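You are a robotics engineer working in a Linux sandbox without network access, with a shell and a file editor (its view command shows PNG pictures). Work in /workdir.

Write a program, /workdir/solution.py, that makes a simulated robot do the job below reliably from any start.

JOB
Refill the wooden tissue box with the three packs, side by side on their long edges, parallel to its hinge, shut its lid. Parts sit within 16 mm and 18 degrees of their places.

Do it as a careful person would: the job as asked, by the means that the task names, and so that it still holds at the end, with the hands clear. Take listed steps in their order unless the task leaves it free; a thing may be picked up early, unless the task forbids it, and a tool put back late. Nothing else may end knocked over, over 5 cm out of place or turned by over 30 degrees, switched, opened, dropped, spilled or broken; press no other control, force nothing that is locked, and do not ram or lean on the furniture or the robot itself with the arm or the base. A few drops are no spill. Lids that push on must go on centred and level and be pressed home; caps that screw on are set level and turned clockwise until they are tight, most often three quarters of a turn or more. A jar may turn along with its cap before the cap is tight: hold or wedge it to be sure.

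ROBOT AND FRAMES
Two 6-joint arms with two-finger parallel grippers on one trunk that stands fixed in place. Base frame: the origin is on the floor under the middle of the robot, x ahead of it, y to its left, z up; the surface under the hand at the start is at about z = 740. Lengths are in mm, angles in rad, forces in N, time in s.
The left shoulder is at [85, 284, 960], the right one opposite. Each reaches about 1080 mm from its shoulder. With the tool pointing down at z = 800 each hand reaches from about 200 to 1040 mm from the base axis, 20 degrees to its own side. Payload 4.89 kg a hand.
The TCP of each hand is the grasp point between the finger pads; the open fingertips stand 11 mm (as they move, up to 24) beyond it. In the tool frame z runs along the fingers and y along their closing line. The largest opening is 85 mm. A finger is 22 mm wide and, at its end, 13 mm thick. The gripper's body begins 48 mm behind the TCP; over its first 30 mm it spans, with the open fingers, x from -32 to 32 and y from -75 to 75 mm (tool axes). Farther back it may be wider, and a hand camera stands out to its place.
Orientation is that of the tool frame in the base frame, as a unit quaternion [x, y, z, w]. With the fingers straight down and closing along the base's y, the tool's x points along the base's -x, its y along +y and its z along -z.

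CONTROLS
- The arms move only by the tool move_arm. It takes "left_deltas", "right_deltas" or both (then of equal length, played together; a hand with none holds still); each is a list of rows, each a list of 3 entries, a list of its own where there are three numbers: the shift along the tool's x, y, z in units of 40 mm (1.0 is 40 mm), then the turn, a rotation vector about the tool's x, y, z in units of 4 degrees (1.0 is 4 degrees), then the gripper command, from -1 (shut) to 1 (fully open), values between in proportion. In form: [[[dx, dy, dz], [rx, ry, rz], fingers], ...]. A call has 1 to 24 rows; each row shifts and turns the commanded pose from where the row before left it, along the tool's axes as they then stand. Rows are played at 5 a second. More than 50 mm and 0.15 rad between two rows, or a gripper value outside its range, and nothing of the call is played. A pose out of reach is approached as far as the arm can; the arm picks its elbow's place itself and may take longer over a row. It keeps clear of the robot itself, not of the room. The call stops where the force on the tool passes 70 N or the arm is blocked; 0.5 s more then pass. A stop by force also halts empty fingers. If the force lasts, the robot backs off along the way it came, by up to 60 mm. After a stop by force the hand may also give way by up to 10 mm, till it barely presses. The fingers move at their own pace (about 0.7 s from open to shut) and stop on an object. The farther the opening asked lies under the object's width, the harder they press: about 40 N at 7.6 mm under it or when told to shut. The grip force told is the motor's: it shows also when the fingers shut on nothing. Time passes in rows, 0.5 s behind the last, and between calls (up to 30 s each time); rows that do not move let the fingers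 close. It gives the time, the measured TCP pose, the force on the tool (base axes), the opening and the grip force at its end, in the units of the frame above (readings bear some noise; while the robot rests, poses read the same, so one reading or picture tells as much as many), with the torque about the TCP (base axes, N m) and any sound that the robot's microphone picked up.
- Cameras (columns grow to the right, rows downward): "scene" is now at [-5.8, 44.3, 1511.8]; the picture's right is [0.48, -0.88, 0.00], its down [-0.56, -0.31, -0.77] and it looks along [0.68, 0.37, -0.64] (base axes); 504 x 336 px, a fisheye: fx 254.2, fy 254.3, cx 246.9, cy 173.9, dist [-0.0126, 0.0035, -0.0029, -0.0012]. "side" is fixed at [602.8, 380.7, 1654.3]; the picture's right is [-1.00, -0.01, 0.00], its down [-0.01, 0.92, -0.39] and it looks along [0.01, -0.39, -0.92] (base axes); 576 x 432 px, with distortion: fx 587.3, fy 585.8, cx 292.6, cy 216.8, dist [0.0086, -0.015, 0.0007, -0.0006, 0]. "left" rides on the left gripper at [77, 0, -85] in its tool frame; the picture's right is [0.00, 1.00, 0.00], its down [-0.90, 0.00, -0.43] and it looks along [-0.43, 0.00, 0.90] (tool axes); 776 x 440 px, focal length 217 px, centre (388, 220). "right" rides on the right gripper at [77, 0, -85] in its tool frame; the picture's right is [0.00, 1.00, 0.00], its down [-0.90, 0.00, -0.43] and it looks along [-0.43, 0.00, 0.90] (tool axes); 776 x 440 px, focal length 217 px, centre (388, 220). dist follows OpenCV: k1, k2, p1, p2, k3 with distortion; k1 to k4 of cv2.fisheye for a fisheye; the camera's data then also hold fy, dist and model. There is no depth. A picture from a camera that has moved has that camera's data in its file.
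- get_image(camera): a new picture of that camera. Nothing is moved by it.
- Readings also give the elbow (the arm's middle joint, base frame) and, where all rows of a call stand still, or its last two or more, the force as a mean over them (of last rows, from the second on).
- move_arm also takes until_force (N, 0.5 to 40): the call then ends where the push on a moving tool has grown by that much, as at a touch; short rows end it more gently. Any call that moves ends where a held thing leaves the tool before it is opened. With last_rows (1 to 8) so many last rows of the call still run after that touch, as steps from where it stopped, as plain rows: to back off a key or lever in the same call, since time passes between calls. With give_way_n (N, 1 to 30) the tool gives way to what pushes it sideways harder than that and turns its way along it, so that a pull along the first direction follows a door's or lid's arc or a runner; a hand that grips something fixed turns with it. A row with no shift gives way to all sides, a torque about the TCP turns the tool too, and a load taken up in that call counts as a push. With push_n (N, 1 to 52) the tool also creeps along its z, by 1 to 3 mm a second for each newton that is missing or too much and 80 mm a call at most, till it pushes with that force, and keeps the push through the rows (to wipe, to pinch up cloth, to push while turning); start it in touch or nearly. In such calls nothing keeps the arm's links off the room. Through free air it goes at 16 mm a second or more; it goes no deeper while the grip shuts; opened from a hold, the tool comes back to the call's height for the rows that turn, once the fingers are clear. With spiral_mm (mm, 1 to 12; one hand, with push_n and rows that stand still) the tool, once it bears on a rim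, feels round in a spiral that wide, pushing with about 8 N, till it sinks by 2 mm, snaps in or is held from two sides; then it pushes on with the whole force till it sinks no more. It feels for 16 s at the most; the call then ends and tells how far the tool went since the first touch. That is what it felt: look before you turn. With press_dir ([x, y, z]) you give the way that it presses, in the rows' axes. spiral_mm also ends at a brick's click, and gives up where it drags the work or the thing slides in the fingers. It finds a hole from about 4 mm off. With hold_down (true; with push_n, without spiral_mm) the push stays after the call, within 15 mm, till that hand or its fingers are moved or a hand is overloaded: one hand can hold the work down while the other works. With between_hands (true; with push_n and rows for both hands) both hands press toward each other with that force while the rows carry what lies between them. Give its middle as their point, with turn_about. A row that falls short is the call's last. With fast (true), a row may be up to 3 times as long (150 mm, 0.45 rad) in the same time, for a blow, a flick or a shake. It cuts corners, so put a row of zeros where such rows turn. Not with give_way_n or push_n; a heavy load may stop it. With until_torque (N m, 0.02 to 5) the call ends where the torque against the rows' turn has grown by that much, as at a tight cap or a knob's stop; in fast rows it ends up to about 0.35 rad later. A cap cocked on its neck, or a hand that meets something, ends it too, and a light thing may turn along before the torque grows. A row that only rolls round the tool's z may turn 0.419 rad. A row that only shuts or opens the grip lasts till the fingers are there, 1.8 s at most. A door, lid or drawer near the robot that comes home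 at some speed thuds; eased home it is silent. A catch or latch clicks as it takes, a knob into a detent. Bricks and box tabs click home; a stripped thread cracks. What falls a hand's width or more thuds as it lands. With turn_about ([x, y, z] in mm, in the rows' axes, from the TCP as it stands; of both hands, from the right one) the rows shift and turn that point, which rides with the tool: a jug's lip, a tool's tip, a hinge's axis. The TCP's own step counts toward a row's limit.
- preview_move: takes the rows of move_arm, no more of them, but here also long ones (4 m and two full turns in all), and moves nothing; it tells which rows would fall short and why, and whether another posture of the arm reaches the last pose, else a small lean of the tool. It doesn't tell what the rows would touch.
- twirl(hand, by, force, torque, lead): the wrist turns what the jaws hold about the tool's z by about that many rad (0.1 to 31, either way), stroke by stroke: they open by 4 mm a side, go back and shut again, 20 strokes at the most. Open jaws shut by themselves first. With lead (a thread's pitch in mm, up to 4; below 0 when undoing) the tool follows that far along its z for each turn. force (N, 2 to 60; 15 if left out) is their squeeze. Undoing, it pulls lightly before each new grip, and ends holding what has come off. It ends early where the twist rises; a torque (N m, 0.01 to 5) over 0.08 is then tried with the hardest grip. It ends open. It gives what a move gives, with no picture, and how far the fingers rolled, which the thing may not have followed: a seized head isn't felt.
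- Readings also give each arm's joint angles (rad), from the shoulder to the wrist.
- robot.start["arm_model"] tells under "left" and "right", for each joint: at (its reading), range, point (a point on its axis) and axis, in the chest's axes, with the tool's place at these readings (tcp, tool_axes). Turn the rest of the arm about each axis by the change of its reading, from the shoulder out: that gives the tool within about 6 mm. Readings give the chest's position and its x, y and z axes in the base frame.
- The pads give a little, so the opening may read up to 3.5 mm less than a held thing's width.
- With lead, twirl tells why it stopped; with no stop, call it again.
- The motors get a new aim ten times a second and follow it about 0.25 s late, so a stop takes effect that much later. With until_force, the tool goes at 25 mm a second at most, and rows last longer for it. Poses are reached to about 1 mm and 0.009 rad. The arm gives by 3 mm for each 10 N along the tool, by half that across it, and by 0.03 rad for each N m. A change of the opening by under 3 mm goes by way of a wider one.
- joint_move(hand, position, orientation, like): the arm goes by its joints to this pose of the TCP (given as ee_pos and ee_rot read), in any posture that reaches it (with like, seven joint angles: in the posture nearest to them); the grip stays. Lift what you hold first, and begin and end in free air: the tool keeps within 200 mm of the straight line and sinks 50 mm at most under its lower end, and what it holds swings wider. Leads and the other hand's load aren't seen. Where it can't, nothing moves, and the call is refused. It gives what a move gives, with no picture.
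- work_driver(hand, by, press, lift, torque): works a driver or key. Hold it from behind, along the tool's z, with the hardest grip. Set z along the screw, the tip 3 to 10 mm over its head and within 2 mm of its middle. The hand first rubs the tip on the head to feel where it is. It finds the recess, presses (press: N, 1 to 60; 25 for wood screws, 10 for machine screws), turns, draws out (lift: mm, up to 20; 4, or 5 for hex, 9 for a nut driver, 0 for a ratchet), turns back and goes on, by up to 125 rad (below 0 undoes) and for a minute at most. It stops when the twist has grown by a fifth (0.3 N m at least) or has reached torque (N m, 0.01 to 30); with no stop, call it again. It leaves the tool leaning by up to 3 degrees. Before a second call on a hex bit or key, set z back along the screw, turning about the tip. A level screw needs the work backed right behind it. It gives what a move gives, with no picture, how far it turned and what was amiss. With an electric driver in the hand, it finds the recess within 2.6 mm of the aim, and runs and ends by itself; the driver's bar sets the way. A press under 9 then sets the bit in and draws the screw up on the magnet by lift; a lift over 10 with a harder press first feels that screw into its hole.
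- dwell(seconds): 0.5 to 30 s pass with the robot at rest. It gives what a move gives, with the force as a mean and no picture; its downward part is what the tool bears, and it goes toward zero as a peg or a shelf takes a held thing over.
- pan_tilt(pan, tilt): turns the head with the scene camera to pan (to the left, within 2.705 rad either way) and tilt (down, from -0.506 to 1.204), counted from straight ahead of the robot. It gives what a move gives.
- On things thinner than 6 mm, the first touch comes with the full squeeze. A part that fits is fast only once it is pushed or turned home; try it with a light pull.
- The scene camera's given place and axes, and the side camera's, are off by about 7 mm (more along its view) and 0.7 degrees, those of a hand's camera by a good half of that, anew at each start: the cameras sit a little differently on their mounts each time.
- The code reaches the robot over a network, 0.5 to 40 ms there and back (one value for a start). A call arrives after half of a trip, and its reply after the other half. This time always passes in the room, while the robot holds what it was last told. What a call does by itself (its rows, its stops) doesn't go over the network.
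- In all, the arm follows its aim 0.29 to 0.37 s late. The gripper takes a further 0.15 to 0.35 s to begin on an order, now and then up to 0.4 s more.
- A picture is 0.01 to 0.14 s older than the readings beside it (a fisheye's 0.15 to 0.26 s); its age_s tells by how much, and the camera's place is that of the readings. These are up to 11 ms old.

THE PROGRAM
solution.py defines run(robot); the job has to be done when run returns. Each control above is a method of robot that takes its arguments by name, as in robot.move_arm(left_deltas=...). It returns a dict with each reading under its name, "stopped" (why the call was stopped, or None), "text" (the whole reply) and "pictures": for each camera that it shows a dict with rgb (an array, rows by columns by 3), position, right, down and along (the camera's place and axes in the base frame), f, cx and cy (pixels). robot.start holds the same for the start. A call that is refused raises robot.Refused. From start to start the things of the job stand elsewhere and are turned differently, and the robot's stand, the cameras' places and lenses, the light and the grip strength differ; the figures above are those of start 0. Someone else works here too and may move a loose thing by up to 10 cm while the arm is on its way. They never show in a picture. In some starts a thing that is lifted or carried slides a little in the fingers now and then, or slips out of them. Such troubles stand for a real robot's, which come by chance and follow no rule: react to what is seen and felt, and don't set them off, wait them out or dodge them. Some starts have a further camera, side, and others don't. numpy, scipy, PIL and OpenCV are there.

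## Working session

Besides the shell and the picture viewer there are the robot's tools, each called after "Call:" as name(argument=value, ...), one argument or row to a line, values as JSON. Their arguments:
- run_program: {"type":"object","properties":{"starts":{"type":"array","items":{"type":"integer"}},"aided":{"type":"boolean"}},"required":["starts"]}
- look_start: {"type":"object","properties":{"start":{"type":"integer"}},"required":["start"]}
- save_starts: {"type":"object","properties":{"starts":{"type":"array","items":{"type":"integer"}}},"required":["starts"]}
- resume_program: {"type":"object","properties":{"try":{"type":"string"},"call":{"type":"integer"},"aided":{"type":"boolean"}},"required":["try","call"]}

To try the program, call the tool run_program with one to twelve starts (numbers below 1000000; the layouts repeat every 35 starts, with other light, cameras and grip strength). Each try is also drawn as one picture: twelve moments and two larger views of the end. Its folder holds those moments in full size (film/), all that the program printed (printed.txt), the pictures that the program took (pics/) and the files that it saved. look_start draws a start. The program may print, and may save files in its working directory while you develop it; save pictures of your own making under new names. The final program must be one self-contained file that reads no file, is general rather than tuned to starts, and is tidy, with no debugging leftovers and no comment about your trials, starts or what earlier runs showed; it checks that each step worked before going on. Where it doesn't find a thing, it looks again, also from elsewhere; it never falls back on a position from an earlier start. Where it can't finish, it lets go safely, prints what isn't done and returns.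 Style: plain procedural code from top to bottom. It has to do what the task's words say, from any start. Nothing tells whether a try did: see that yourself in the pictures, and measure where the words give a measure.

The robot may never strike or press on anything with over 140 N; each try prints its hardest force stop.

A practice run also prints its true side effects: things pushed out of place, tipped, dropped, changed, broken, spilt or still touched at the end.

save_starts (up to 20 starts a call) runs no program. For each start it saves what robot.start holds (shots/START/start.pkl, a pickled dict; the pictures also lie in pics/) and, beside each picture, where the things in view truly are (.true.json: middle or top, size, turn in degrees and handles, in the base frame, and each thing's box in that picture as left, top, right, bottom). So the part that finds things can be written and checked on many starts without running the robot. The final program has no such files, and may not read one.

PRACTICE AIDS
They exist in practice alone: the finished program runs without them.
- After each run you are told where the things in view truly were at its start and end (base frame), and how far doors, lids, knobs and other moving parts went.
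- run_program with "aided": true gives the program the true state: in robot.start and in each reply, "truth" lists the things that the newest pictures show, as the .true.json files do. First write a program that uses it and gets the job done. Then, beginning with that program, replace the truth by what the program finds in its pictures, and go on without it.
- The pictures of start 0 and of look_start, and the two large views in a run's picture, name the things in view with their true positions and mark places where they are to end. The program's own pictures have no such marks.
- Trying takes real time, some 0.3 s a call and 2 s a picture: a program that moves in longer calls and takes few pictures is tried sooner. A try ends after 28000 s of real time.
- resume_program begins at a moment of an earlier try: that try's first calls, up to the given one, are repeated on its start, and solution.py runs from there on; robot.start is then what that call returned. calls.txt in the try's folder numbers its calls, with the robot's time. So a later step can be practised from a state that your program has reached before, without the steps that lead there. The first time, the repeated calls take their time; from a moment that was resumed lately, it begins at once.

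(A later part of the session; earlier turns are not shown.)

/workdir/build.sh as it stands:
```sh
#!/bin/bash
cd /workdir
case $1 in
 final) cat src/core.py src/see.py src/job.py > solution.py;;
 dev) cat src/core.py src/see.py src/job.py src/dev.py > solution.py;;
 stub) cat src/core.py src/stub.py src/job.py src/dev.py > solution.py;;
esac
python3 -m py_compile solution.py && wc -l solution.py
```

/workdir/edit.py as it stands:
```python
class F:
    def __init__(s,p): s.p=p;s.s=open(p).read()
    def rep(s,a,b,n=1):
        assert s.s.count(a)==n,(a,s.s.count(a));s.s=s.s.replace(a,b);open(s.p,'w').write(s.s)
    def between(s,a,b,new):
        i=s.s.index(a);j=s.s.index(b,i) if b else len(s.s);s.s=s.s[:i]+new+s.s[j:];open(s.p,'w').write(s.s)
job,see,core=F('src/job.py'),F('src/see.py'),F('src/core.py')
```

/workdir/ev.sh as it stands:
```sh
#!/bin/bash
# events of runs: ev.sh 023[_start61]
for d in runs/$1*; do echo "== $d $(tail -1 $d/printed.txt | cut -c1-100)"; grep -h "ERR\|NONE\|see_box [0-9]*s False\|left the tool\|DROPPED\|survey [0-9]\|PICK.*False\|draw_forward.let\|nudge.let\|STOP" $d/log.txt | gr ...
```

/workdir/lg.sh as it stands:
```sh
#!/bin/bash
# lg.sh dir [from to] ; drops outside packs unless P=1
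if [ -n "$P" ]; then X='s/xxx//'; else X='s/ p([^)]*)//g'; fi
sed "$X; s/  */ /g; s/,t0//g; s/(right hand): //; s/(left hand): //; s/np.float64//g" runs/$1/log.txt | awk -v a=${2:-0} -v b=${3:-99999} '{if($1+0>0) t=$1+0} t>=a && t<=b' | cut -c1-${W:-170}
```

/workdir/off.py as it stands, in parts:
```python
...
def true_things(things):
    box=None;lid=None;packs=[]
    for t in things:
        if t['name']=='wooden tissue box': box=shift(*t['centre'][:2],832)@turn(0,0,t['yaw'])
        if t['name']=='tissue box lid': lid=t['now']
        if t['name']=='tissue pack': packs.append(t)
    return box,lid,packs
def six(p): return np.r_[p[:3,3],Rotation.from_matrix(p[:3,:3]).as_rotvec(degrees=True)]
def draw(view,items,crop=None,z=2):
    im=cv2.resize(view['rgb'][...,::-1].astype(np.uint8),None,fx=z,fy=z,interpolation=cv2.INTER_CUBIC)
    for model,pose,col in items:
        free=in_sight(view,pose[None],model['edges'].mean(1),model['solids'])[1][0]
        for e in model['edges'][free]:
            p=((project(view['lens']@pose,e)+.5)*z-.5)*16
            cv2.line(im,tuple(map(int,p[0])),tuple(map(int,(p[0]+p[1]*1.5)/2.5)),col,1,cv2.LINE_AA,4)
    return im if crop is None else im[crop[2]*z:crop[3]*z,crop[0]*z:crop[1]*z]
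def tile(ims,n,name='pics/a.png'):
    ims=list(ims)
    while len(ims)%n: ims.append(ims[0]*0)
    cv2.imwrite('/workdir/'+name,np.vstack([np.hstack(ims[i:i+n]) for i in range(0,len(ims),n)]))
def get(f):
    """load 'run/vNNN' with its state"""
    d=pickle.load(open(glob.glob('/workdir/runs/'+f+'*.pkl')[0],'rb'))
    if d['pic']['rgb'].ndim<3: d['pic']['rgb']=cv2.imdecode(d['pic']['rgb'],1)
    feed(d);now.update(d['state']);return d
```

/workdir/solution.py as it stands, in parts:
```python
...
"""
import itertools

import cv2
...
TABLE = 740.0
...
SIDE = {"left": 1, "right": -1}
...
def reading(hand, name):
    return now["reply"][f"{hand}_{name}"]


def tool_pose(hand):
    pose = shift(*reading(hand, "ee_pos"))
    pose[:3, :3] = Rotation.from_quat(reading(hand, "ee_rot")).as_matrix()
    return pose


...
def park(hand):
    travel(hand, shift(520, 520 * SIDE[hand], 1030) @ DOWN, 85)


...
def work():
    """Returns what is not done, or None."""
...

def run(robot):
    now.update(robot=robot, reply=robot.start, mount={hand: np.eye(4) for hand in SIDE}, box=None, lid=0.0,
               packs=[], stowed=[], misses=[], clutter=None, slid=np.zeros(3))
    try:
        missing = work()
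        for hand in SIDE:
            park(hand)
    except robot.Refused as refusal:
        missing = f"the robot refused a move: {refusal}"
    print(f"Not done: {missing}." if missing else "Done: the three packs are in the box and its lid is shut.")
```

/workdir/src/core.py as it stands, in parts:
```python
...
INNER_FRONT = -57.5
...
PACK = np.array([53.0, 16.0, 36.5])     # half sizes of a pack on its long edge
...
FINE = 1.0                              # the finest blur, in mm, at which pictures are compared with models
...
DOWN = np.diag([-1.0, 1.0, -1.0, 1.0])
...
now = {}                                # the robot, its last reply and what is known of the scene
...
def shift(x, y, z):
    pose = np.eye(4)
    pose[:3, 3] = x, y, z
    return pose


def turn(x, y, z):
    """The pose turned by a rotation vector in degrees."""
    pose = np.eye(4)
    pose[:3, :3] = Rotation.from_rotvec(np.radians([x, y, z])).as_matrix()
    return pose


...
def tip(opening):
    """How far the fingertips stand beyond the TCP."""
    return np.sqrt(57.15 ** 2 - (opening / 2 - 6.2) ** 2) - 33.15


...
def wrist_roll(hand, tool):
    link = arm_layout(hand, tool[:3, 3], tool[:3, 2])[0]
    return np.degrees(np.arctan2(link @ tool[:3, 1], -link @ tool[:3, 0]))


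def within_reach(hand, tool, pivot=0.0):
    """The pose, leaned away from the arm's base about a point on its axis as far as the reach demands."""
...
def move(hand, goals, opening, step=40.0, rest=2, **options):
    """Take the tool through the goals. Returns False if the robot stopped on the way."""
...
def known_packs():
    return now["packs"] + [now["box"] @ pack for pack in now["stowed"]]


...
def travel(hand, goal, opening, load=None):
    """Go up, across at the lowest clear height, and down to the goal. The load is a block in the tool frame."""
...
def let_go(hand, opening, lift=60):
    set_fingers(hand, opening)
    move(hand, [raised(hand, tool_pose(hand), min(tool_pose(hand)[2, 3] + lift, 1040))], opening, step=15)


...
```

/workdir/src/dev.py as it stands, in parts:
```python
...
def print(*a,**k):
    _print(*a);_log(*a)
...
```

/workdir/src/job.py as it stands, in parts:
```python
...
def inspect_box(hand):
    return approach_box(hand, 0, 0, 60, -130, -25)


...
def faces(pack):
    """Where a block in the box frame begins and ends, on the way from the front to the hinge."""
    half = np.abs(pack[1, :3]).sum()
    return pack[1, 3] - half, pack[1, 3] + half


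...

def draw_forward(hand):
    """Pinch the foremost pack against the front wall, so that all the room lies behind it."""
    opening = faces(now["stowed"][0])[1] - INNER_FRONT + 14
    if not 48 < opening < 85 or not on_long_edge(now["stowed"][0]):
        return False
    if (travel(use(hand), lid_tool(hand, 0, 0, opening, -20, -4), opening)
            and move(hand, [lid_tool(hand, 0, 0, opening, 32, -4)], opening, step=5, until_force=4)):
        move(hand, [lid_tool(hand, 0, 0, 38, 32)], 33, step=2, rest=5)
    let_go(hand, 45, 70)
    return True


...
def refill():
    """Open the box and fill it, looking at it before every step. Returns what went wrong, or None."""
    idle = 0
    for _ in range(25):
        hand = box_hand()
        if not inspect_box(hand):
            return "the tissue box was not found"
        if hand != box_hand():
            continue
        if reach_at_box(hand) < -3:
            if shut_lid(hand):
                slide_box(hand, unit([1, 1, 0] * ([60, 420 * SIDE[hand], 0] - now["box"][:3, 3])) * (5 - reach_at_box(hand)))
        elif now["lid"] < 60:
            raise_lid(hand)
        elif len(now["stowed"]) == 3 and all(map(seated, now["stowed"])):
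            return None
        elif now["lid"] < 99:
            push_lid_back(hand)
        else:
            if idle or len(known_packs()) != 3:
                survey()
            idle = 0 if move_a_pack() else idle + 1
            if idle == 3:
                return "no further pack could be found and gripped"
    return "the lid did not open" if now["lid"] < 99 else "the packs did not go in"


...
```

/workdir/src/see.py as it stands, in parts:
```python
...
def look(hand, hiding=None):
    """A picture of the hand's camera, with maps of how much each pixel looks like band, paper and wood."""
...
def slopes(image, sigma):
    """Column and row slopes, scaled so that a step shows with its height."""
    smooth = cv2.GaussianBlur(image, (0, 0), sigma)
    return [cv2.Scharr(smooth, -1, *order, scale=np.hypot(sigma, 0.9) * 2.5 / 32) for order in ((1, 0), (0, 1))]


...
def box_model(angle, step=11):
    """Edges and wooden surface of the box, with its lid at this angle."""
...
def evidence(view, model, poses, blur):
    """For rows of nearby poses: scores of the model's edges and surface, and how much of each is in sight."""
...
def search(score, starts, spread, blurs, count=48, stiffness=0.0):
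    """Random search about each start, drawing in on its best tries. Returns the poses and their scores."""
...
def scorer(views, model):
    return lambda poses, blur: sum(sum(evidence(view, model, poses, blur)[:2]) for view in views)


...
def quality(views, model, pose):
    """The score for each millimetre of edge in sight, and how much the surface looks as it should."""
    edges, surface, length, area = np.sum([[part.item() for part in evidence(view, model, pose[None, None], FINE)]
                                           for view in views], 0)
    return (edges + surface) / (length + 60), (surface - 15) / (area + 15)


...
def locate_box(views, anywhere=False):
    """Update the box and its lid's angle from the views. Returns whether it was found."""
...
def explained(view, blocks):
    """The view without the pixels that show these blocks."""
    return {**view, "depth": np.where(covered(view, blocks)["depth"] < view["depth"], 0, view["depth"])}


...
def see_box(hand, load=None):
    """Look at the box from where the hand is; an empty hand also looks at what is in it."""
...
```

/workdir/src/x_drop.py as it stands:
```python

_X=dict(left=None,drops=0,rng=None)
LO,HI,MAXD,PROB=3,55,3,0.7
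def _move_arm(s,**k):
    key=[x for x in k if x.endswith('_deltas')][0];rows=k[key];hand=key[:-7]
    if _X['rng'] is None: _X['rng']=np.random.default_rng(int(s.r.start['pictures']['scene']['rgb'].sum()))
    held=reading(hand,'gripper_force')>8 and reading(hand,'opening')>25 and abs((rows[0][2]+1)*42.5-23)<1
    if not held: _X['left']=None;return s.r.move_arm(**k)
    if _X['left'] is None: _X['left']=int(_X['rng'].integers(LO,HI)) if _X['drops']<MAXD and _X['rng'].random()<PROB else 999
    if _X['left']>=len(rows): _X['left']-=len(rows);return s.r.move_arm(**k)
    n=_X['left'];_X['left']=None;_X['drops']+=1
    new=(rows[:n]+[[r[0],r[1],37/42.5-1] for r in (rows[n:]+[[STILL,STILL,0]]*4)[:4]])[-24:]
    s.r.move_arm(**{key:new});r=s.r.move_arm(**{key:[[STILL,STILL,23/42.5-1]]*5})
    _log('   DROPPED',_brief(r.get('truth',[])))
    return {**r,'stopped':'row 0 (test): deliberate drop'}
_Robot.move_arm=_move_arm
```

```bash
cd /workdir && cp src/job.py src/job_025.py && python3 - <<'E'
exec(open('edit.py').read())
job.rep('''def draw_forward(hand):''','''def push_home(hand):
    """Reach down before the packs with the shut fingers turned sideways, and slide the packs to the back wall."""
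    face, home = faces(now["stowed"][0])[0], -INNER_FRONT - 2 * PACK[1] * len(now["stowed"])
    if not INNER_FRONT + 27 < face < home - 10:
        return
    roll = wrist_roll(hand, now["box"] @ DOWN @ turn(0, 0, -90))
    sideways = DOWN @ turn(0, 0, np.clip(roll, -163, 163) - roll - 90) @ shift(0, 0, -tip(0))
    start = max(face - 22, (INNER_FRONT + face) / 2)
    above, inside, low, end, back = (
        within_reach(hand, now["box"] @ shift(0, y, z) @ turn(np.clip((y + 30) / 4, 0, 10), 0, 0) @ sideways, tip(0))
        for y, z in ((start, 25), (start, -36), (start + 8, -49), (home - 12, -49), (home - 20, -49)))
    if travel(hand, above, 0) and move(hand, [inside], 0, step=5, rest=0, until_force=3):
        move(hand, [low, end], 0, step=3, until_force=3)
        move(hand, [back], 0, rest=0)
    let_go(hand, 0, 90)
    inspect_box(hand)


def draw_forward(hand):''')
job.rep('''        else:
            if idle or len(known_packs()) != 3:''','''        else:
            if now["stowed"] and all(map(seated, now["stowed"])):
                push_home(hand)
            if idle or len(known_packs()) != 3:''')
E
./build.sh dev
```

```text
1287 solution.py
```

Call:
run_program(
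  starts=[71,78],
  aided=true,
)

```text
start 71: the program ran to its end; ended at 298 s after 114 calls; force stops 0; side effects: none; picture: runs/026_start71/film.png
truly, at the start (base frame, mm): wooden tissue box middle [792.0, -107.0, 786.0], turned -116.0 degrees; tissue pack middle [715.0, 109.0, 780.0], turned -87.0 degrees; tissue pack middle [781.0, 112.0, 780.0], turned -87.0 degrees; tissue pack middle [865.0, 103.0, 780.0], turned 94.0 degrees; tissue box lid middle [788.0, -105.0, 829.0], turned to -0.0 degrees (shut 0.0, open 104.0); red checked tea towel middle [790.0, 438.0, 759.0]; blue stock tray middle [781.0, 112.0, 748.0], turned -88.0 degrees
truly, at the end (base frame, mm): wooden tissue box middle [799.0, -109.0, 786.0], turned -116.0 degrees; tissue pack middle [833.0, -127.0, 781.0], turned -116.0 degrees; tissue pack middle [801.0, -112.0, 781.0], turned -116.0 degrees; tissue pack middle [769.0, -94.0, 781.0], turned 63.0 degrees; red checked tea towel middle [790.0, 438.0, 759.0]; yellow dish cloth middle [846.0, -514.0, 762.0]; bamboo linen crate middle [850.0, -540.0, 765.0], turned -90.0 degrees
truly, parts that move: tissue box lid turns from 0 (shut) to 104 (open) degrees: -0 at the start, -0 to 104 on the way, -0 at the end
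Done: the three packs are in the box and its lid is shut.

start 78: the program ran to its end; ended at 232 s after 98 calls; force stops 0; side effects: none; picture: runs/026_start78/film.png
truly, at the start (base frame, mm): wooden tissue box middle [827.0, -131.0, 786.0], turned 100.0 degrees; tissue pack middle [681.0, 40.0, 776.0], turned 85.0 degrees; tissue pack middle [745.0, 183.0, 780.0], turned -89.0 degrees; tissue pack middle [811.0, 184.0, 780.0], turned -89.0 degrees; tissue box lid middle [831.0, -131.0, 829.0], turned to -0.0 degrees (shut 0.0, open 104.0); blue stock tray middle [745.0, 183.0, 748.0], turned -89.0 degrees; red checked tea towel middle [790.0, 538.0, 759.0]
truly, at the end (base frame, mm): wooden tissue box middle [826.0, -132.0, 786.0], turned 101.0 degrees; tissue pack middle [786.0, -139.0, 781.0], turned 100.0 degrees; tissue pack middle [822.0, -135.0, 781.0], turned -81.0 degrees; tissue pack middle [862.0, -128.0, 781.0], turned -79.0 degrees; red checked tea towel middle [790.0, 538.0, 759.0]; yellow dish cloth middle [846.0, -414.0, 762.0]; bamboo linen crate middle [850.0, -440.0, 765.0], turned -90.0 degrees
truly, parts that move: tissue box lid turns from 0 (shut) to 104 (open) degrees: -0 at the start, -0 to 104 on the way, -0 at the end
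Done: the three packs are in the box and its lid is shut.
```

```bash
cd /workdir && for s in 71 78; do echo == $s; grep -B1 -A0 "push_home" runs/026_start$s/log.txt | sed 's/ p([^)]*)//g; s/  */ /g; s/,t0//g; s/ lid 104.0//' | cut -c1-150 | head -16; done; ./ev.sh 026
```

```text
== 71
 v17 see_box 3s True (790,-107,832,6) in (1,29,-51,-0,h73) e1.9
 161.7 r push_home.travel [ 781 -103 879] e2.9 o0.0/28.6 F1.0 box(791,-105,786,-116) in(2,29,781,-1) 
 164.7 r push_home [ 780 -102 821] e1.8 o0.0/29.3 F0.6 box(791,-105,786,-116) in(2,29,781,-1) 
 167.9 r push_home [ 798 -110 806] e0.6 o0.0/28.3 F0.9 box(791,-105,786,-116) in(2,40,781,0) 
 168.7 r push_home [ 792 -108 806] e1.3 o0.0/28.5 F1.0 box(791,-105,786,-116) in(2,40,781,0) 
 170.5 r let_go.set_fingers [ 792 -108 806] e0.0 o0.0/28.3 F1.7 box(791,-105,786,-116) in(2,40,781,0) 
 173.0 r push_home.let_go [ 791 -108 898] e2.5 o0.0/28.8 F0.8 box(791,-105,786,-116) in(2,40,781,0) 
== 78
 v12 see_box 3s True (830,-132,832,-7) in (1,30,-51,-1,h73) e1.5
 103.8 r push_home.travel [ 841 -131 880] e1.3 o0.0/30.5 F0.7 box(828,-132,786,100) in(0,29,781,0) 
 107.1 r push_home [ 838 -130 821] e2.3 o0.0/30.7 F0.9 box(828,-132,786,100) in(0,29,781,0) 
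 110.3 r push_home [ 821 -134 806] e1.1 o0.0/30.4 F0.3 box(828,-132,786,100) in(0,41,781,-1) 
 111.1 r push_home [ 827 -132 807] e0.6 o0.0/30.6 F1.4 box(828,-132,786,100) in(0,41,781,-1) 
 112.9 r let_go.set_fingers [ 827 -132 806] e0.0 o0.0/30.2 F1.1 box(828,-132,786,100) in(0,41,781,-1) 
 115.3 r push_home.let_go [ 827 -132 897] e0.3 o0.0/30.4 F1.7 box(828,-132,786,100) in(0,41,781,-1) 
== runs/026_start71 Done: the three packs are in the box and its lid is shut.
 83.6 r stow [ 774 -103 883] e45.1 o22.8/0.1 F0.3 in(2,-20,781,0) SLIP
== runs/026_start78 Done: the three packs are in the box and its lid is shut.
```

```bash
cd /workdir && python3 - <<'E'
exec(open('edit.py').read())
job.between('def run(robot):', None, '''def withdraw(hand):
    """Put down whatever the hand still holds, and take it out of the way."""
    if reading(hand, "gripper_force") > 8 and reading(hand, "opening") > 25:
        move(hand, [shift(0, 0, TABLE + 30 - tool_pose(hand)[2, 3]) @ tool_pose(hand)], 23, step=5, until_force=3)
        let_go(hand, reading(hand, "opening") + 12, 80)
    park(hand)


def run(robot):
    now.update(robot=robot, reply=robot.start, mount={hand: np.eye(4) for hand in SIDE}, box=None, lid=0.0,
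               packs=[], stowed=[], misses=[], clutter=None, slid=np.zeros(3))
    try:
        missing = work()
    except robot.Refused as refusal:
        missing = f"the robot refused a move before the box was refilled and shut: {refusal}"
    for hand in SIDE:
        with contextlib.suppress(robot.Refused):
            withdraw(hand)
    print(f"Not done: {missing}." if missing else "Done: the three packs are in the box and its lid is shut.")
''')
core.rep('import itertools\n','import contextlib\nimport itertools\n')
E
./build.sh dev && cat src/x_drop.py >> solution.py
```

```text
1297 solution.py
```

Call:
run_program(
  starts=[68,69,72,74,75,76],
  aided=true,
)

```text
start 68: the program ran to its end; ended at 299 s after 112 calls; force stops 0; side effects: none; picture: runs/027_start68/film.png
truly, at the start (base frame, mm): wooden tissue box middle [841.0, -139.0, 786.0], turned -153.0 degrees; tissue pack middle [732.0, -4.0, 776.0], turned 15.0 degrees; tissue pack middle [812.0, 165.0, 780.0], turned -95.0 degrees; tissue pack middle [878.0, 160.0, 780.0], turned -95.0 degrees; tissue box lid middle [839.0, -135.0, 829.0], turned to -0.0 degrees (shut 0.0, open 104.0); blue stock tray middle [812.0, 165.0, 748.0], turned -95.0 degrees; red checked tea towel middle [790.0, 488.0, 759.0]
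truly, at the end (base frame, mm): wooden tissue box middle [881.0, -213.0, 786.0], turned -153.0 degrees; tissue pack middle [899.0, -251.0, 781.0], turned 27.0 degrees; tissue pack middle [884.0, -219.0, 781.0], turned -153.0 degrees; tissue pack middle [861.0, -186.0, 781.0], turned -153.0 degrees; red checked tea towel middle [790.0, 488.0, 759.0]; yellow dish cloth middle [846.0, -464.0, 762.0]; bamboo linen crate middle [850.0, -490.0, 765.0], turned -90.0 degrees
truly, parts that move: tissue box lid turns from 0 (shut) to 104 (open) degrees: -0 at the start, -0 to 104 on the way, -0 at the end
Done: the three packs are in the box and its lid is shut.

start 69: the program ran to its end; ended at 1561 s after 661 calls; force stops 0; side effects: none; picture: runs/027_start69/film.png
truly, at the start (base frame, mm): wooden tissue box middle [788.0, -216.0, 786.0], turned -157.0 degrees; tissue pack middle [739.0, -70.0, 776.0], turned 160.0 degrees; tissue pack middle [786.0, 64.0, 780.0], turned -93.0 degrees; tissue pack middle [974.0, 1.0, 776.0], turned -51.0 degrees; tissue box lid middle [787.0, -212.0, 829.0], turned to -0.0 degrees (shut 0.0, open 104.0); yellow dish cloth middle [846.0, -514.0, 762.0]; blue stock tray middle [786.0, 64.0, 748.0], turned -93.0 degrees
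truly, at the end (base frame, mm): wooden tissue box middle [794.0, -224.0, 786.0], turned -157.0 degrees; tissue pack middle [805.0, -229.0, 798.0], turned 115.0 degrees; tissue pack middle [811.0, -262.0, 781.0], turned -157.0 degrees; tissue pack middle [927.0, -118.0, 776.0], turned -31.0 degrees; red checked tea towel middle [790.0, 438.0, 759.0]; tissue box lid middle [819.0, -284.0, 884.0], turned to 104.0 degrees (shut 0.0, open 104.0); yellow dish cloth middle [846.0, -514.0, 762.0]; bamboo linen crate middle [850.0, -540.0, 765.0], turned -90.0 degrees
truly, parts that move: tissue box lid turns from 0 (shut) to 104 (open) degrees: -0 at the start, -0 to 104 on the way, 104 at the end
Not done: 0 of 3 packs are in place and the job is not finished: no further pack could be found and gripped.

start 72: the program ran to its end; ended at 425 s after 147 calls; force stops 0; side effects: none; picture: runs/027_start72/film.png
truly, at the start (base frame, mm): wooden tissue box middle [745.0, -174.0, 786.0], turned -175.0 degrees; tissue pack middle [678.0, 51.0, 780.0], turned -81.0 degrees; tissue pack middle [743.0, 61.0, 780.0], turned -81.0 degrees; tissue pack middle [934.0, 29.0, 776.0], turned -56.0 degrees; tissue box lid middle [745.0, -170.0, 829.0], turned to -0.0 degrees (shut 0.0, open 104.0); blue stock tray middle [743.0, 61.0, 748.0], turned -81.0 degrees; red checked tea towel middle [740.0, 388.0, 759.0]
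truly, at the end (base frame, mm): wooden tissue box middle [751.0, -207.0, 786.0], turned -176.0 degrees; tissue pack middle [754.0, -248.0, 781.0], turned -176.0 degrees; tissue pack middle [751.0, -216.0, 781.0], turned -176.0 degrees; tissue pack middle [749.0, -177.0, 781.0], turned 5.0 degrees; red checked tea towel middle [740.0, 388.0, 759.0]; yellow dish cloth middle [796.0, -564.0, 762.0]; bamboo linen crate middle [800.0, -590.0, 765.0], turned -90.0 degrees; tissue box lid middle [751.0, -202.0, 829.0], turned to -0.0 degrees (shut 0.0, open 104.0)
truly, parts that move: tissue box lid turns from 0 (shut) to 104 (open) degrees: -0 at the start, -0 to 104 on the way, -0 at the end
Done: the three packs are in the box and its lid is shut.

start 74: the program ran to its end; ended at 615 s after 228 calls; force stops 0; side effects: none; picture: runs/027_start74/film.png
truly, at the start (base frame, mm): wooden tissue box middle [736.0, -198.0, 786.0], turned -75.0 degrees; tissue pack middle [666.0, 145.0, 780.0], turned -82.0 degrees; tissue pack middle [754.0, 185.0, 780.0], turned -16.0 degrees; tissue pack middle [724.0, 27.0, 776.0], turned -5.0 degrees; tissue box lid middle [732.0, -199.0, 829.0], turned to -0.0 degrees (shut 0.0, open 104.0); blue stock tray middle [731.0, 154.0, 748.0], turned -82.0 degrees; red checked tea towel middle [740.0, 488.0, 759.0]; yellow dish cloth middle [796.0, -464.0, 762.0]
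truly, at the end (base frame, mm): wooden tissue box middle [737.0, -198.0, 786.0], turned -75.0 degrees; tissue pack middle [738.0, -197.0, 781.0], turned 106.0 degrees; tissue pack middle [715.0, -9.0, 793.0], turned 165.0 degrees; tissue pack middle [777.0, -188.0, 781.0], turned -75.0 degrees; red checked tea towel middle [740.0, 488.0, 759.0]; yellow dish cloth middle [796.0, -464.0, 762.0]; bamboo linen crate middle [800.0, -490.0, 765.0], turned -90.0 degrees
truly, parts that move: tissue box lid turns from 0 (shut) to 104 (open) degrees: -0 at the start, -0 to 104 on the way, 104 at the end
Not done: 2 of 3 packs are in place and the job is not finished: no further pack could be found and gripped.

start 75: the program ran to its end; ended at 442 s after 143 calls; force stops 0; side effects: none; picture: runs/027_start75/film.png
truly, at the start (base frame, mm): wooden tissue box middle [799.0, -207.0, 786.0], turned -56.0 degrees; tissue pack middle [720.0, 40.0, 776.0], turned -8.0 degrees; tissue pack middle [802.0, 159.0, 780.0], turned -69.0 degrees; tissue pack middle [923.0, -41.0, 776.0], turned -179.0 degrees; tissue box lid middle [795.0, -209.0, 829.0], turned to -0.0 degrees (shut 0.0, open 104.0)
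truly, at the end (base frame, mm): wooden tissue box middle [806.0, -200.0, 786.0], turned -56.0 degrees; tissue pack middle [839.0, -176.0, 781.0], turned -56.0 degrees; tissue pack middle [805.0, -207.0, 781.0], turned 123.0 degrees; tissue pack middle [774.0, -226.0, 781.0], turned 125.0 degrees; red checked tea towel middle [790.0, 488.0, 759.0]; yellow dish cloth middle [846.0, -464.0, 762.0]; bamboo linen crate middle [850.0, -490.0, 765.0], turned -90.0 degrees
truly, parts that move: tissue box lid turns from 0 (shut) to 104 (open) degrees: -0 at the start, -0 to 104 on the way, -0 at the end
Done: the three packs are in the box and its lid is shut.

start 76: the program ran to its end; ended at 433 s after 145 calls; force stops 0; side effects: none; picture: runs/027_start76/film.png
truly, at the start (base frame, mm): wooden tissue box middle [752.0, -156.0, 786.0], turned -19.0 degrees; tissue pack middle [671.0, 56.0, 780.0], turned -84.0 degrees; tissue pack middle [761.0, 79.0, 780.0], turned 170.0 degrees; tissue pack middle [926.0, -46.0, 776.0], turned 47.0 degrees; tissue box lid middle [750.0, -160.0, 829.0], turned to -0.0 degrees (shut 0.0, open 104.0); blue stock tray middle [737.0, 63.0, 748.0], turned -84.0 degrees; yellow dish cloth middle [796.0, -564.0, 762.0]
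truly, at the end (base frame, mm): wooden tissue box middle [752.0, -149.0, 786.0], turned -17.0 degrees; tissue pack middle [754.0, -147.0, 781.0], turned 163.0 degrees; tissue pack middle [765.0, -111.0, 781.0], turned 163.0 degrees; tissue pack middle [741.0, -183.0, 781.0], turned 162.0 degrees; red checked tea towel middle [740.0, 388.0, 759.0]; yellow dish cloth middle [796.0, -564.0, 762.0]; bamboo linen crate middle [800.0, -590.0, 765.0], turned -90.0 degrees
truly, parts that move: tissue box lid turns from 0 (shut) to 104 (open) degrees: -0 at the start, -0 to 104 on the way, -0 at the end
Done: the three packs are in the box and its lid is shut.
```

```bash
cd /workdir && H=14 W=170 ./ev.sh 027_start69; H=16 W=170 ./ev.sh 027_start74; for s in 68 72 75 76; do H=8 W=130 ./ev.sh 027_start$s; done
```

```text
== runs/027_start69 Not done: 0 of 3 packs are in place and the job is not finished: no further pack could be found and 
 v6 survey 17s True (786,-217,832,2) lid 0 in e2.2 loose (737,-70,779,-20,h73) (972,2,779,-50,h73) (785,65,783,87,h73)
 DROPPED p(753,-112,776,177) p(786,64,780,-93) p(974,1,776,-51)
 v16 survey 16s True (787,-214,832,2) lid 104.0 in e1.3 loose (751,-110,778,-4,h73) (972,1,779,-50,h73) (784,65,783,87,h73)
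 DROPPED p(753,-112,776,177) in(-0,-20,782,0,t1) p(974,1,776,-51)
 163.0 r stow [ 785 -204 840] e16.6 o31.7/25.7 F1.2 in(-0,-3,783,0,t6) STOP
 v26 see_box 2s False (787,-214,832,2) lid 104.0 in (-0,39,-51,-0,h73) e1.3
 v28 see_box 2s False (787,-214,832,2) lid 104.0 in (-0,39,-51,-0,h73) e1.3
 DROPPED in(2,-22,837,1,t35) in(0,39,781,0) p(974,1,776,-51)
 v39 survey 17s True (787,-214,832,2) lid 104.0 in e1.1 loose (972,3,778,-50,h73)
 PICK left (972,3,778,-50,h73) False
 v40 see_pack 2s (971,5,778,-50,h73) e5.2 ERR all (971,5,778,-50,h73)
 306.8 l lower_onto [ 920 -112 820] e11.7 o32.2/30.9 F1.6 in(2,-22,837,1,t35) in(0,39,781,0) STOP
 v50 survey 21s True (787,-215,832,2) lid 104.0 in e1.2 loose (925,-115,777,-30,h73)
 396.9 r stow [ 778 -197 875] e36.0 o32.0/24.9 F1.6 in(-9,9,798,0,t90) in(1,41,781,0) in(2,-23,837,0) STOP
== runs/027_start74 Not done: 2 of 3 packs are in place and the job is not finished: no further pack could be found and 
 DROPPED in(-1,1,781,1) p(603,-244,756,-74,t90) in(-0,41,781,0)
 v27 survey 15s True (738,-198,832,-7) lid 104.0 in (-1,2,-51,1,h73) (0,41,-51,-1,h73) e1.1 loose (604,-242,757,-74,h32)
 PICK right (604,-242,757,-74,h32) False
 274.8 r lower_onto [690 -56 830] e12.6 o72.8/16.2 F0.4 in(-1,1,781,1) in(1,41,781,0) STOP
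 PICK right (701,-56,793,-90,h106) False
 305.4 r pick [700 -31 943] e2.6 o23.2/0.2 F1.3 in(-1,1,781,1) in(1,41,781,0) SLIP
 v40 survey 21s False (738,-198,832,-7) lid 104.0 in (-1,2,-51,1,h73) (-0,33,-51,1,h73) e1.1 loose 
 v49 survey 21s True (737,-199,832,-7) lid 104.0 in (-1,2,-51,1,h73) (-0,42,-51,1,h73) e0.6 loose (700,-56,797,-88,h106)
 PICK right (700,-56,797,-88,h106) False
 DROPPED in(-1,1,781,1) p(715,-9,793,165,t90) in(1,41,781,0)
 v60 survey 20s False (738,-198,832,-7) lid 104.0 in (-1,2,-51,1,h73) (-0,41,-51,-1,h73) e1.1 loose 
 v69 survey 20s False (738,-198,832,-7) lid 104.0 in (-1,2,-51,1,h73) (-0,41,-51,-1,h73) e1.5 loose 
 v78 survey 20s False (738,-198,832,-7) lid 104.0 in (-0,2,-51,1,h73) (1,40,-51,-1,h73) e1.4 loose 
== runs/027_start68 Done: the three packs are in the box and its lid is shut.
 DROPPED in(1,12,782,-1,t2) p(812,165,780,-95) p(878,160,780,-95)
 DROPPED in(2,41,781,0) in(0,-19,781,0) p(878,160,780,-95)
 v27 see_box 3s True (876,-206,832,2) lid 100 in (5,-38,-51,0,h73) (-0,1,-51,-0,h73) (1,33,-51,-1,h73) e6.1 ERR
== runs/027_start72 Done: the three packs are in the box and its lid is shut.
 DROPPED in(-0,7,783,0,t8) p(743,61,780,-81) p(934,29,776,-56)
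 v21 survey 30s True (747,-182,832,) lid 104.0 in e1.2 loose (933,28,778,-57,h73) (743,60,780,-81,h73)
 DROPPED in(-0,42,781,0) in(1,-18,781,1) p(934,29,776,-56)
 DROPPED in(-0,42,781,0) in(2,-17,781,1) p(934,29,776,-56)
 325.8 r stow [ 747 -182 832] e5.2 o31.7/26.5 F0.7 in(-0,41,781,0) in(1,-4,796,0,t17) STOP
== runs/027_start75 Done: the three packs are in the box and its lid is shut.
 DROPPED in(-1,40,781,0) p(802,159,780,-69) in(-1,-18,781,0)
 DROPPED in(-1,40,781,0) p(802,-41,776,-160) in(4,-28,781,-2)
 v25 survey 5s True (796,-206,832,-5) lid 104.0 in (4,-28,-51,-2,h73) (-0,41,-51,0,h73) e1.2 loose (800,-41,777,21,h73)
 319.4 r pick [ 756 -188 844] e17.3 o41.7/0.2 F0.4 in(-1,40,781,0) in(4,-28,781,-2) STOP
 362.6 r draw_forward.let_go [ 761 -229 887] e0.9 o45.1/0.0 F0.6 in(0,40,781,-1) in(4,-42,781,0) 
== runs/027_start76 Done: the three packs are in the box and its lid is shut.
 DROPPED p(671,56,780,-84) in(-1,-17,781,0) p(926,-46,776,47)
 DROPPED p(671,56,780,-84) in(1,-17,781,2) p(926,-46,776,47)
 DROPPED p(671,56,780,-84) in(-1,-18,781,1) p(926,-46,776,47)
```

```bash
cd /workdir && cat t6.py | head -40; cat off.py | head -40; ls runs/027_start69/*.pkl | sed 's/.*\///' | sed -n 22,40p | tr '\n' ' '; P=0 ./lg.sh 027_start69 185 260 | sed 's/ p([^)]*)//g' | head -30
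```

```text
exec(open('off.py').read())
ims=[]
for f in sys.argv[1:]:
    d=get(f);h=d['hand'];box,lid,T=true_things(d['truth'])
    _q=pack_quality
    def pack_quality(views,model,pose):
        r=_q(views,model,pose)
        if quality(views,model,pose)[0]>1: print('  ',round(scorer(views,model)(pose[None,None],FINE).item()),'%.2f %.2f'%quality(views,model,pose),'%.2f'%quality(views, {**model, 'stuff': (2 * model['stuff'] - 1) * [1, 0, 0]}, pose)[1],six(np.linalg.inv(now['box'])@pose),sizes(model['solids'][0]))
        return r
    if d['tag']=='see_pack': see_pack(h,d['pack'])
    else: see_box(h,d['load'])
    pack_quality=_q
    print(now['lid'],lid,[ (np.linalg.inv(now['box'])@[*t['centre'],1])[:3] for t in T],[t['tilt'] for t in T])
    v=look(h);ims.append(draw(v,[(box_model(now['lid']),now['box'],(255,0,0))]+[(pack_model(sizes(p)),frame_of(p),(0,0,255)) for p in known_packs()],(218,558,20,360),2))
tile(ims,2)
"""offline harness"""
import pickle,glob,time,sys,json
exec(open('/workdir/src/core.py').read()+open('/workdir/src/see.py').read())
np.set_printoptions(suppress=True,linewidth=200,precision=1)
class Fake:
    pics={}
    def get_image(self,camera): return {'pictures':self.pics}
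now.update(robot=Fake(),reply={},box=None,lid=0.,packs=[],stowed=[],mount={h:np.eye(4) for h in SIDE})
def feed(d):
    h=d['hand'];Fake.pics[h]=d['pic']
    now['reply'].update({h+'_ee_pos':d['tool'][:3,3],h+'_ee_rot':Rotation.from_matrix(d['tool'][:3,:3]).as_quat(),h+'_opening':d['opening']})
    return h
def shot(k):
    d=pickle.load(open(f'/workdir/shots/{k}/start.pkl','rb'));Fake.pics=d['pictures'];now['reply']=d
    now.update(box=None,lid=0.,packs=[],stowed=[],mount={h:np.eye(4) for h in SIDE})
def true_things(things):
    box=None;lid=None;packs=[]
    for t in things:
        if t['name']=='wooden tissue box': box=shift(*t['centre'][:2],832)@turn(0,0,t['yaw'])
        if t['name']=='tissue box lid': lid=t['now']
        if t['name']=='tissue pack': packs.append(t)
    return box,lid,packs
def six(p): return np.r_[p[:3,3],Rotation.from_matrix(p[:3,:3]).as_rotvec(degrees=True)]
def draw(view,items,crop=None,z=2):
    im=cv2.resize(view['rgb'][...,::-1].astype(np.uint8),None,fx=z,fy=z,interpolation=cv2.INTER_CUBIC)
    for model,pose,col in items:
        free=in_sight(view,pose[None],model['edges'].mean(1),model['solids'])[1][0]
        for e in model['edges'][free]:
            p=((project(view['lens']@pose,e)+.5)*z-.5)*16
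            cv2.line(im,tuple(map(int,p[0])),tuple(map(int,(p[0]+p[1]*1.5)/2.5)),col,1,cv2.LINE_AA,4)
    return im if crop is None else im[crop[2]*z:crop[3]*z,crop[0]*z:crop[1]*z]
def tile(ims,n,name='pics/a.png'):
    ims=list(ims)
    while len(ims)%n: ims.append(ims[0]*0)
    cv2.imwrite('/workdir/'+name,np.vstack([np.hstack(ims[i:i+n]) for i in range(0,len(ims),n)]))
def get(f):
    """load 'run/vNNN' with its state"""
    d=pickle.load(open(glob.glob('/workdir/runs/'+f+'*.pkl')[0],'rb'))
    if d['pic']['rgb'].ndim<3: d['pic']['rgb']=cv2.imdecode(d['pic']['rgb'],1)
    feed(d);now.update(d['state']);return d
v022_see_box.pkl v023_see_pack.pkl v024_see_load.pkl v025_see_load.pkl v026_see_box.pkl v027_see_load.pkl v028_see_box.pkl v029_see_load.pkl v030_see_box.pkl v031_see_box.pkl v032_survey.pkl v033_survey.pkl v034_survey.pkl v035_survey.pkl v036_survey.pkl v037_survey.pkl v038_survey.pkl v039_survey.pkl v040_see_pack.pkl  186.0 r push_home [ 791 -221 807] e0.9 o0.1/24.4 F1.1 box(788,-214,786,-156) lid 104.0 in(0,39,781,0) 
 186.8 r push_home [ 788 -214 806] e0.4 o0.1/25.2 F0.5 box(788,-214,786,-156) lid 104.0 in(0,39,781,0) 
 188.7 r let_go.set_fingers [ 788 -214 806] e0.0 o0.1/24.7 F0.9 box(788,-214,786,-156) lid 104.0 in(0,39,781,0) 
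 191.1 r push_home.let_go [ 787 -216 896] e2.2 o0.1/25.0 F0.4 box(788,-214,786,-156) lid 104.0 in(0,39,781,0) 
 195.8 r approach_box.travel [ 764 -159 975] e1.0 o59.6/0.0 F1.0 box(788,-214,786,-156) lid 104.0 in(0,39,781,0) 
 v22 see_box 3s True (787,-214,832,2) lid 104.0 in (-0,39,-51,-0,h73) e1.3
 PICK right (751,-110,778,-4,h73) True
 204.3 r pick.travel [ 724 -100 884] e1.6 o59.6/0.1 F1.0 box(788,-214,786,-156) lid 104.0 in(0,39,781,0) 
 v23 see_pack 2s (753,-111,776,-5,h73) e1.4 all (753,-111,776,-5,h73) (972,1,779,-50,h73)
 209.3 r pick [ 725 -109 851] e1.8 o41.0/0.1 F0.8 box(788,-214,786,-156) lid 104.0 in(0,39,781,0) 
 212.0 r pick [ 725 -109 814] e0.8 o41.0/0.1 F1.2 box(788,-214,786,-156) lid 104.0 in(0,39,781,0) 
 214.2 r pick.set_fingers [ 725 -109 814] e0.0 o31.9/30.0 F1.3 box(788,-214,786,-156) lid 104.0 in(0,39,781,0) 
 216.5 r pick [ 724 -109 912] e1.4 o31.9/30.8 F1.1 box(788,-214,786,-156) lid 104.0 in(0,39,781,0) 
 v24 see_load 1s (-29,1,37,-1,h73) overlap 22.9 e1.4
 219.8 r carry_to_box.travel [ 752 -208 926] e1.2 o31.9/30.5 F1.1 box(788,-214,786,-156) lid 104.0 in(2,-20,890,0) in(0,39,781,0) 
 v25 see_load 1s (-28,1,36,-0,t1,h73) overlap 23.6 e0.7
 v26 see_box 2s False (787,-214,832,2) lid 104.0 in (-0,39,-51,-0,h73) e1.3
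 224.0 r carry_to_box.travel [ 755 -208 925] e0.7 o31.9/31.0 F0.2 box(788,-214,786,-156) lid 104.0 in(-0,-20,888,0,t1) in(0,39,781,0) 
 v27 see_load 1s (-28,1,36,0,t1,h73) overlap 23.7 e0.9
 v28 see_box 2s False (787,-214,832,2) lid 104.0 in (-0,39,-51,-0,h73) e1.3
 228.3 r carry_to_box.travel [ 756 -209 964] e1.5 o31.9/30.5 F1.7 box(788,-214,786,-156) lid 104.0 in(-1,-18,927,0,t1) in(0,39,781,0) 
 v29 see_load 1s (-28,0,36,0,t1,h73) overlap 23.9 e1.5
 v30 see_box 2s True (787,-213,832,2) lid 104.0 in (-0,39,-51,-0,h73) e1.0
 DROPPED box(788,-214,786,-156) lid 104.0 in(2,-22,837,1,t35) in(0,39,781,0)
 235.9 r carry_to_box.travel [ 754 -208 925] e1.4 o22.9/0.0 F0.6 box(788,-214,786,-156) lid 104.0 in(2,-22,837,1,t35) in(0,39,781,0) STOP ): deliberate d
 237.9 r approach_box.travel [ 764 -160 974] e1.2 o59.7/0.1 F1.1 box(788,-214,786,-156) lid 104.0 in(2,-22,837,1,t35) in(0,39,781,0) 
 v31 see_box 2s True (787,-213,832,2) lid 104.0 in e1.6
 242.8 r survey.travel [ 780 -150 1029] e0.6 o84.8/0.1 F0.9 box(788,-214,786,-156) lid 104.0 in(2,-22,837,1,t35) in(0,39,781,0) 
 246.3 l survey.travel [ 781 230 1029] e1.3 o85.3/0.1 F0.5 box(788,-214,786,-156) lid 104.0 in(2,-22,837,1,t35) in(0,39,781,0) 
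 253.6 r survey.travel [ 858 -259 1030] e2.0 o84.8/0.0 F1.0 box(788,-214,786,-156) lid 104.0 in(2,-22,837,1,t35) in(0,39,781,0) 
```

```bash
cd /workdir && export OMP_NUM_THREADS=1 OPENBLAS_NUM_THREADS=1 && cat > t17.py <<'E'
exec(open('off.py').read())
ims=[]
for f in sys.argv[1:]:
    d=get(f);h=d['hand'];box,lid,T=true_things(d['truth'])
    v=look(h)
    if d['load'] is not None: v=explained(v,[tool_pose(h)@d['load']])
    ok=locate_box([v]);m=box_model(now['lid'])
    print(f,ok,now['lid'],'q %.2f %.2f'%quality([v],m,now['box']),'true q %.2f %.2f'%quality([v],box_model(104),box),[round(x.item()) for x in evidence(v,m,now['box'][None,None],FINE)],six(np.linalg.inv(box)@now['box']))
    ims.append(draw(v,[(m,now['box'],(255,0,0))],(138,638,0,400),1))
tile(ims,3)
E
python3 t17.py 027_start69/v026 027_start69/v030 027_start69/v031 027_start68/v027 027_start74/v033 027_start74/v035
```

```text
027_start69/v026 False 104.0 q 0.90 0.74 true q 0.89 0.75 [669, 150, 848, 168] [ 0.9 -1.   0.   0.   0.  -0.2]
027_start69/v030 True 104.0 q 1.04 0.70 true q 0.90 0.70 [970, 142, 1006, 166] [ 0.2 -1.   0.   0.   0.  -0.3]
027_start69/v031 True 104.0 q 0.99 0.73 true q 0.76 0.73 [1335, 191, 1486, 226] [ 0.8 -1.4  0.   0.   0.  -0.2]
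027_start68/v027 True 100 q 1.55 0.83 true q 1.49 0.85 [2441, 209, 1649, 220] [ 0.9  6.   0.   0.   0.  -0.1]
027_start74/v033 True 104.0 q 1.17 0.62 true q 0.06 0.47 [1353, 185, 1252, 260] [ 3.8 -2.9  0.   0.   0.  -0. ]
027_start74/v035 True 104.0 q 1.06 0.72 true q 0.08 0.69 [1153, 193, 1212, 231] [ 4.2 -3.   0.   0.   0.   0.4]
```

View /workdir/pics/a.png

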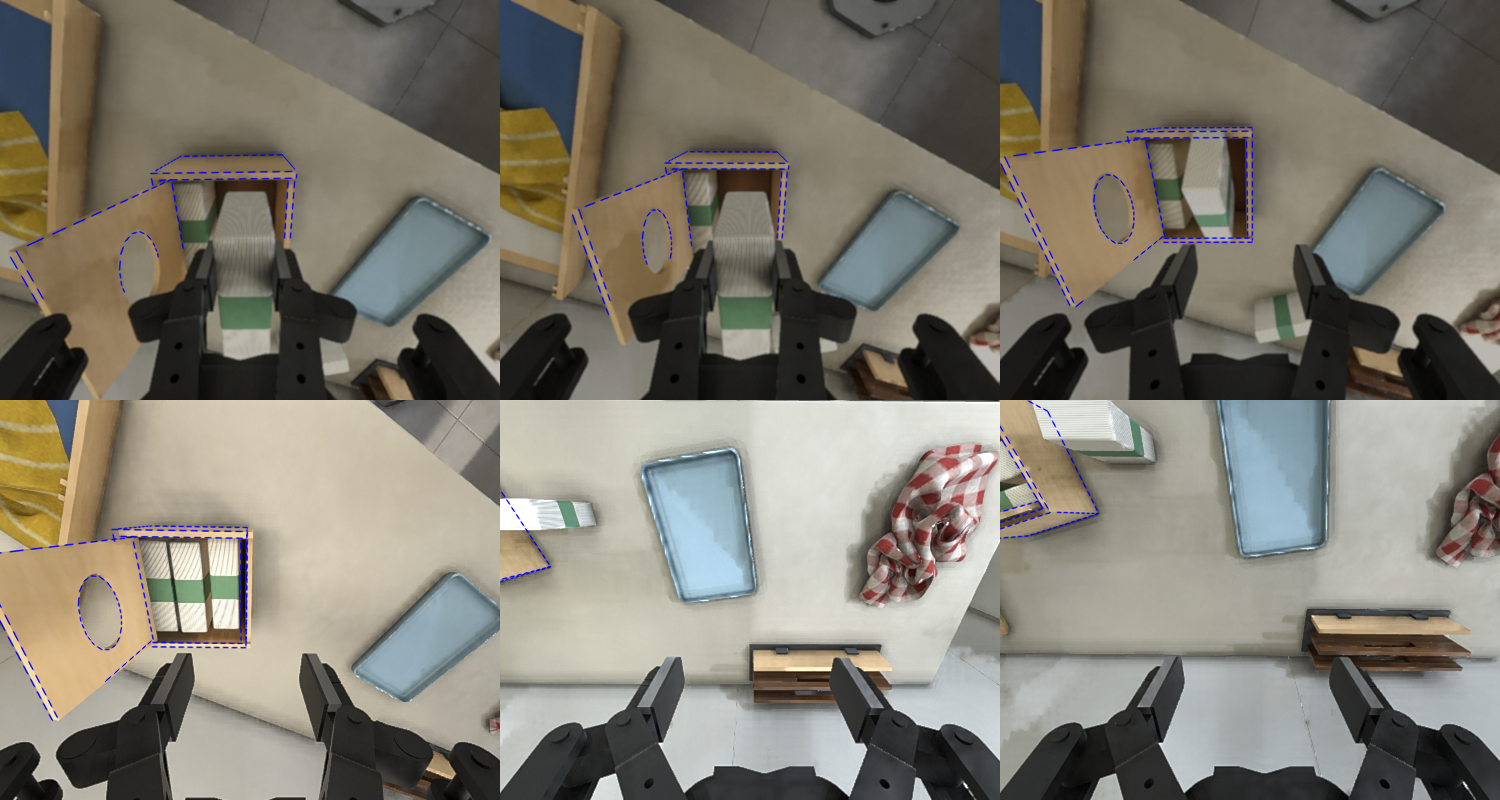

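```bash
cd /workdir && export OMP_NUM_THREADS=1 OPENBLAS_NUM_THREADS=1 && cat > t18.py <<'E'
exec(open('off.py').read())
import os
rows=[]
for run in sorted(glob.glob('runs/01[89]_*')+glob.glob('runs/02[2-9]_*')):
    fs=sorted(glob.glob(run+'/v*see_box.pkl'))
    q=[];br=None
    for f in fs[::max(1,len(fs)//8)]:
        d=get(f[5:-4]);h=d['hand'];box,lid,T=true_things(d['truth'])
        if box is None: continue
        v=look(h)
        if d['load'] is not None: v=explained(v,[tool_pose(h)@d['load']])
        ang=104 if (lid if lid is not None else now['lid'])>50 else 0
        m=box_model(ang);sc=scorer([v],m)
        (p,),_=search(sc,box[None],[1,1,0,0,0,.5],[1.4,1,1,1,1],40)
        q.append(quality([v],m,p));rgb=v['rgb'];L=v['logs'];pl=np.abs(L).max(2)<0.1;br=np.median(rgb[pl])
        sharp=np.percentile(np.hypot(*slopes(rgb.mean(2),0.7)),99.5)/np.percentile(np.hypot(*slopes(rgb.mean(2),3)),99.5)
    q=np.array(q);rows.append((q[:,0].min(),run[5:],br,np.median(q[:,0]),q[:,1].min(),sharp))
for r in sorted(rows): print('%.2f %s bright %.0f med %.2f surf %.2f sharp %.2f'%r)
E
python3 t18.py | awk 'NR<=14 || NR%5==0'
```

```text
Traceback (most recent call last):
  File "/workdir/t18.py", line 17, in <module>
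    q=np.array(q);rows.append((q[:,0].min(),run[5:],br,np.median(q[:,0]),q[:,1].min(),sharp))
                               ~^^^^^
IndexError: too many indices for array: array is 1-dimensional, but 2 were indexed
```

```bash
cd /workdir && export OMP_NUM_THREADS=1 OPENBLAS_NUM_THREADS=1 && sed -i 's/^    q=np.array(q);/    if not q: continue\n    q=np.array(q);/' t18.py && python3 t18.py | awk 'NR<=14 || NR%5==0'
```

```text
0.98 027_start69 bright 116 med 1.02 surf 0.72 sharp 0.83
1.01 025_start69 bright 127 med 1.23 surf 0.64 sharp 0.82
1.02 027_start74 bright 179 med 1.42 surf 0.65 sharp 0.81
1.10 019_start48 bright 176 med 1.75 surf 0.73 sharp 0.91
1.18 018_start42 bright 154 med 1.41 surf 0.70 sharp 0.90
1.20 018_start41 bright 144 med 1.65 surf 0.76 sharp 1.22
1.25 025_start60 bright 160 med 1.61 surf 0.76 sharp 0.89
1.25 022_start49 bright 163 med 1.71 surf 0.65 sharp 1.04
1.26 023_start60 bright 162 med 1.52 surf 0.76 sharp 0.88
1.27 019_start52 bright 194 med 1.75 surf 0.58 sharp 1.10
1.28 027_start76 bright 151 med 1.49 surf 0.49 sharp 0.92
1.28 019_start51 bright 215 med 1.56 surf -0.30 sharp 0.83
1.29 025_start68 bright 193 med 1.68 surf 0.74 sharp 1.02
1.29 027_start72 bright 154 med 1.53 surf 0.72 sharp 0.98
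1.30 025_start67 bright 193 med 1.72 surf 0.76 sharp 1.07
1.34 019_start50 bright 129 med 1.56 surf 0.67 sharp 1.14
1.36 019_start56 bright 193 med 1.64 surf 0.61 sharp 0.93
1.40 018_start45 bright 191 med 1.67 surf 0.67 sharp 0.98
1.43 019_start55 bright 190 med 1.68 surf 0.57 sharp 0.87
1.46 018_start40 bright 154 med 1.77 surf 0.75 sharp 1.08
1.65 023_start61 bright 171 med 1.75 surf 0.80 sharp 1.05
```

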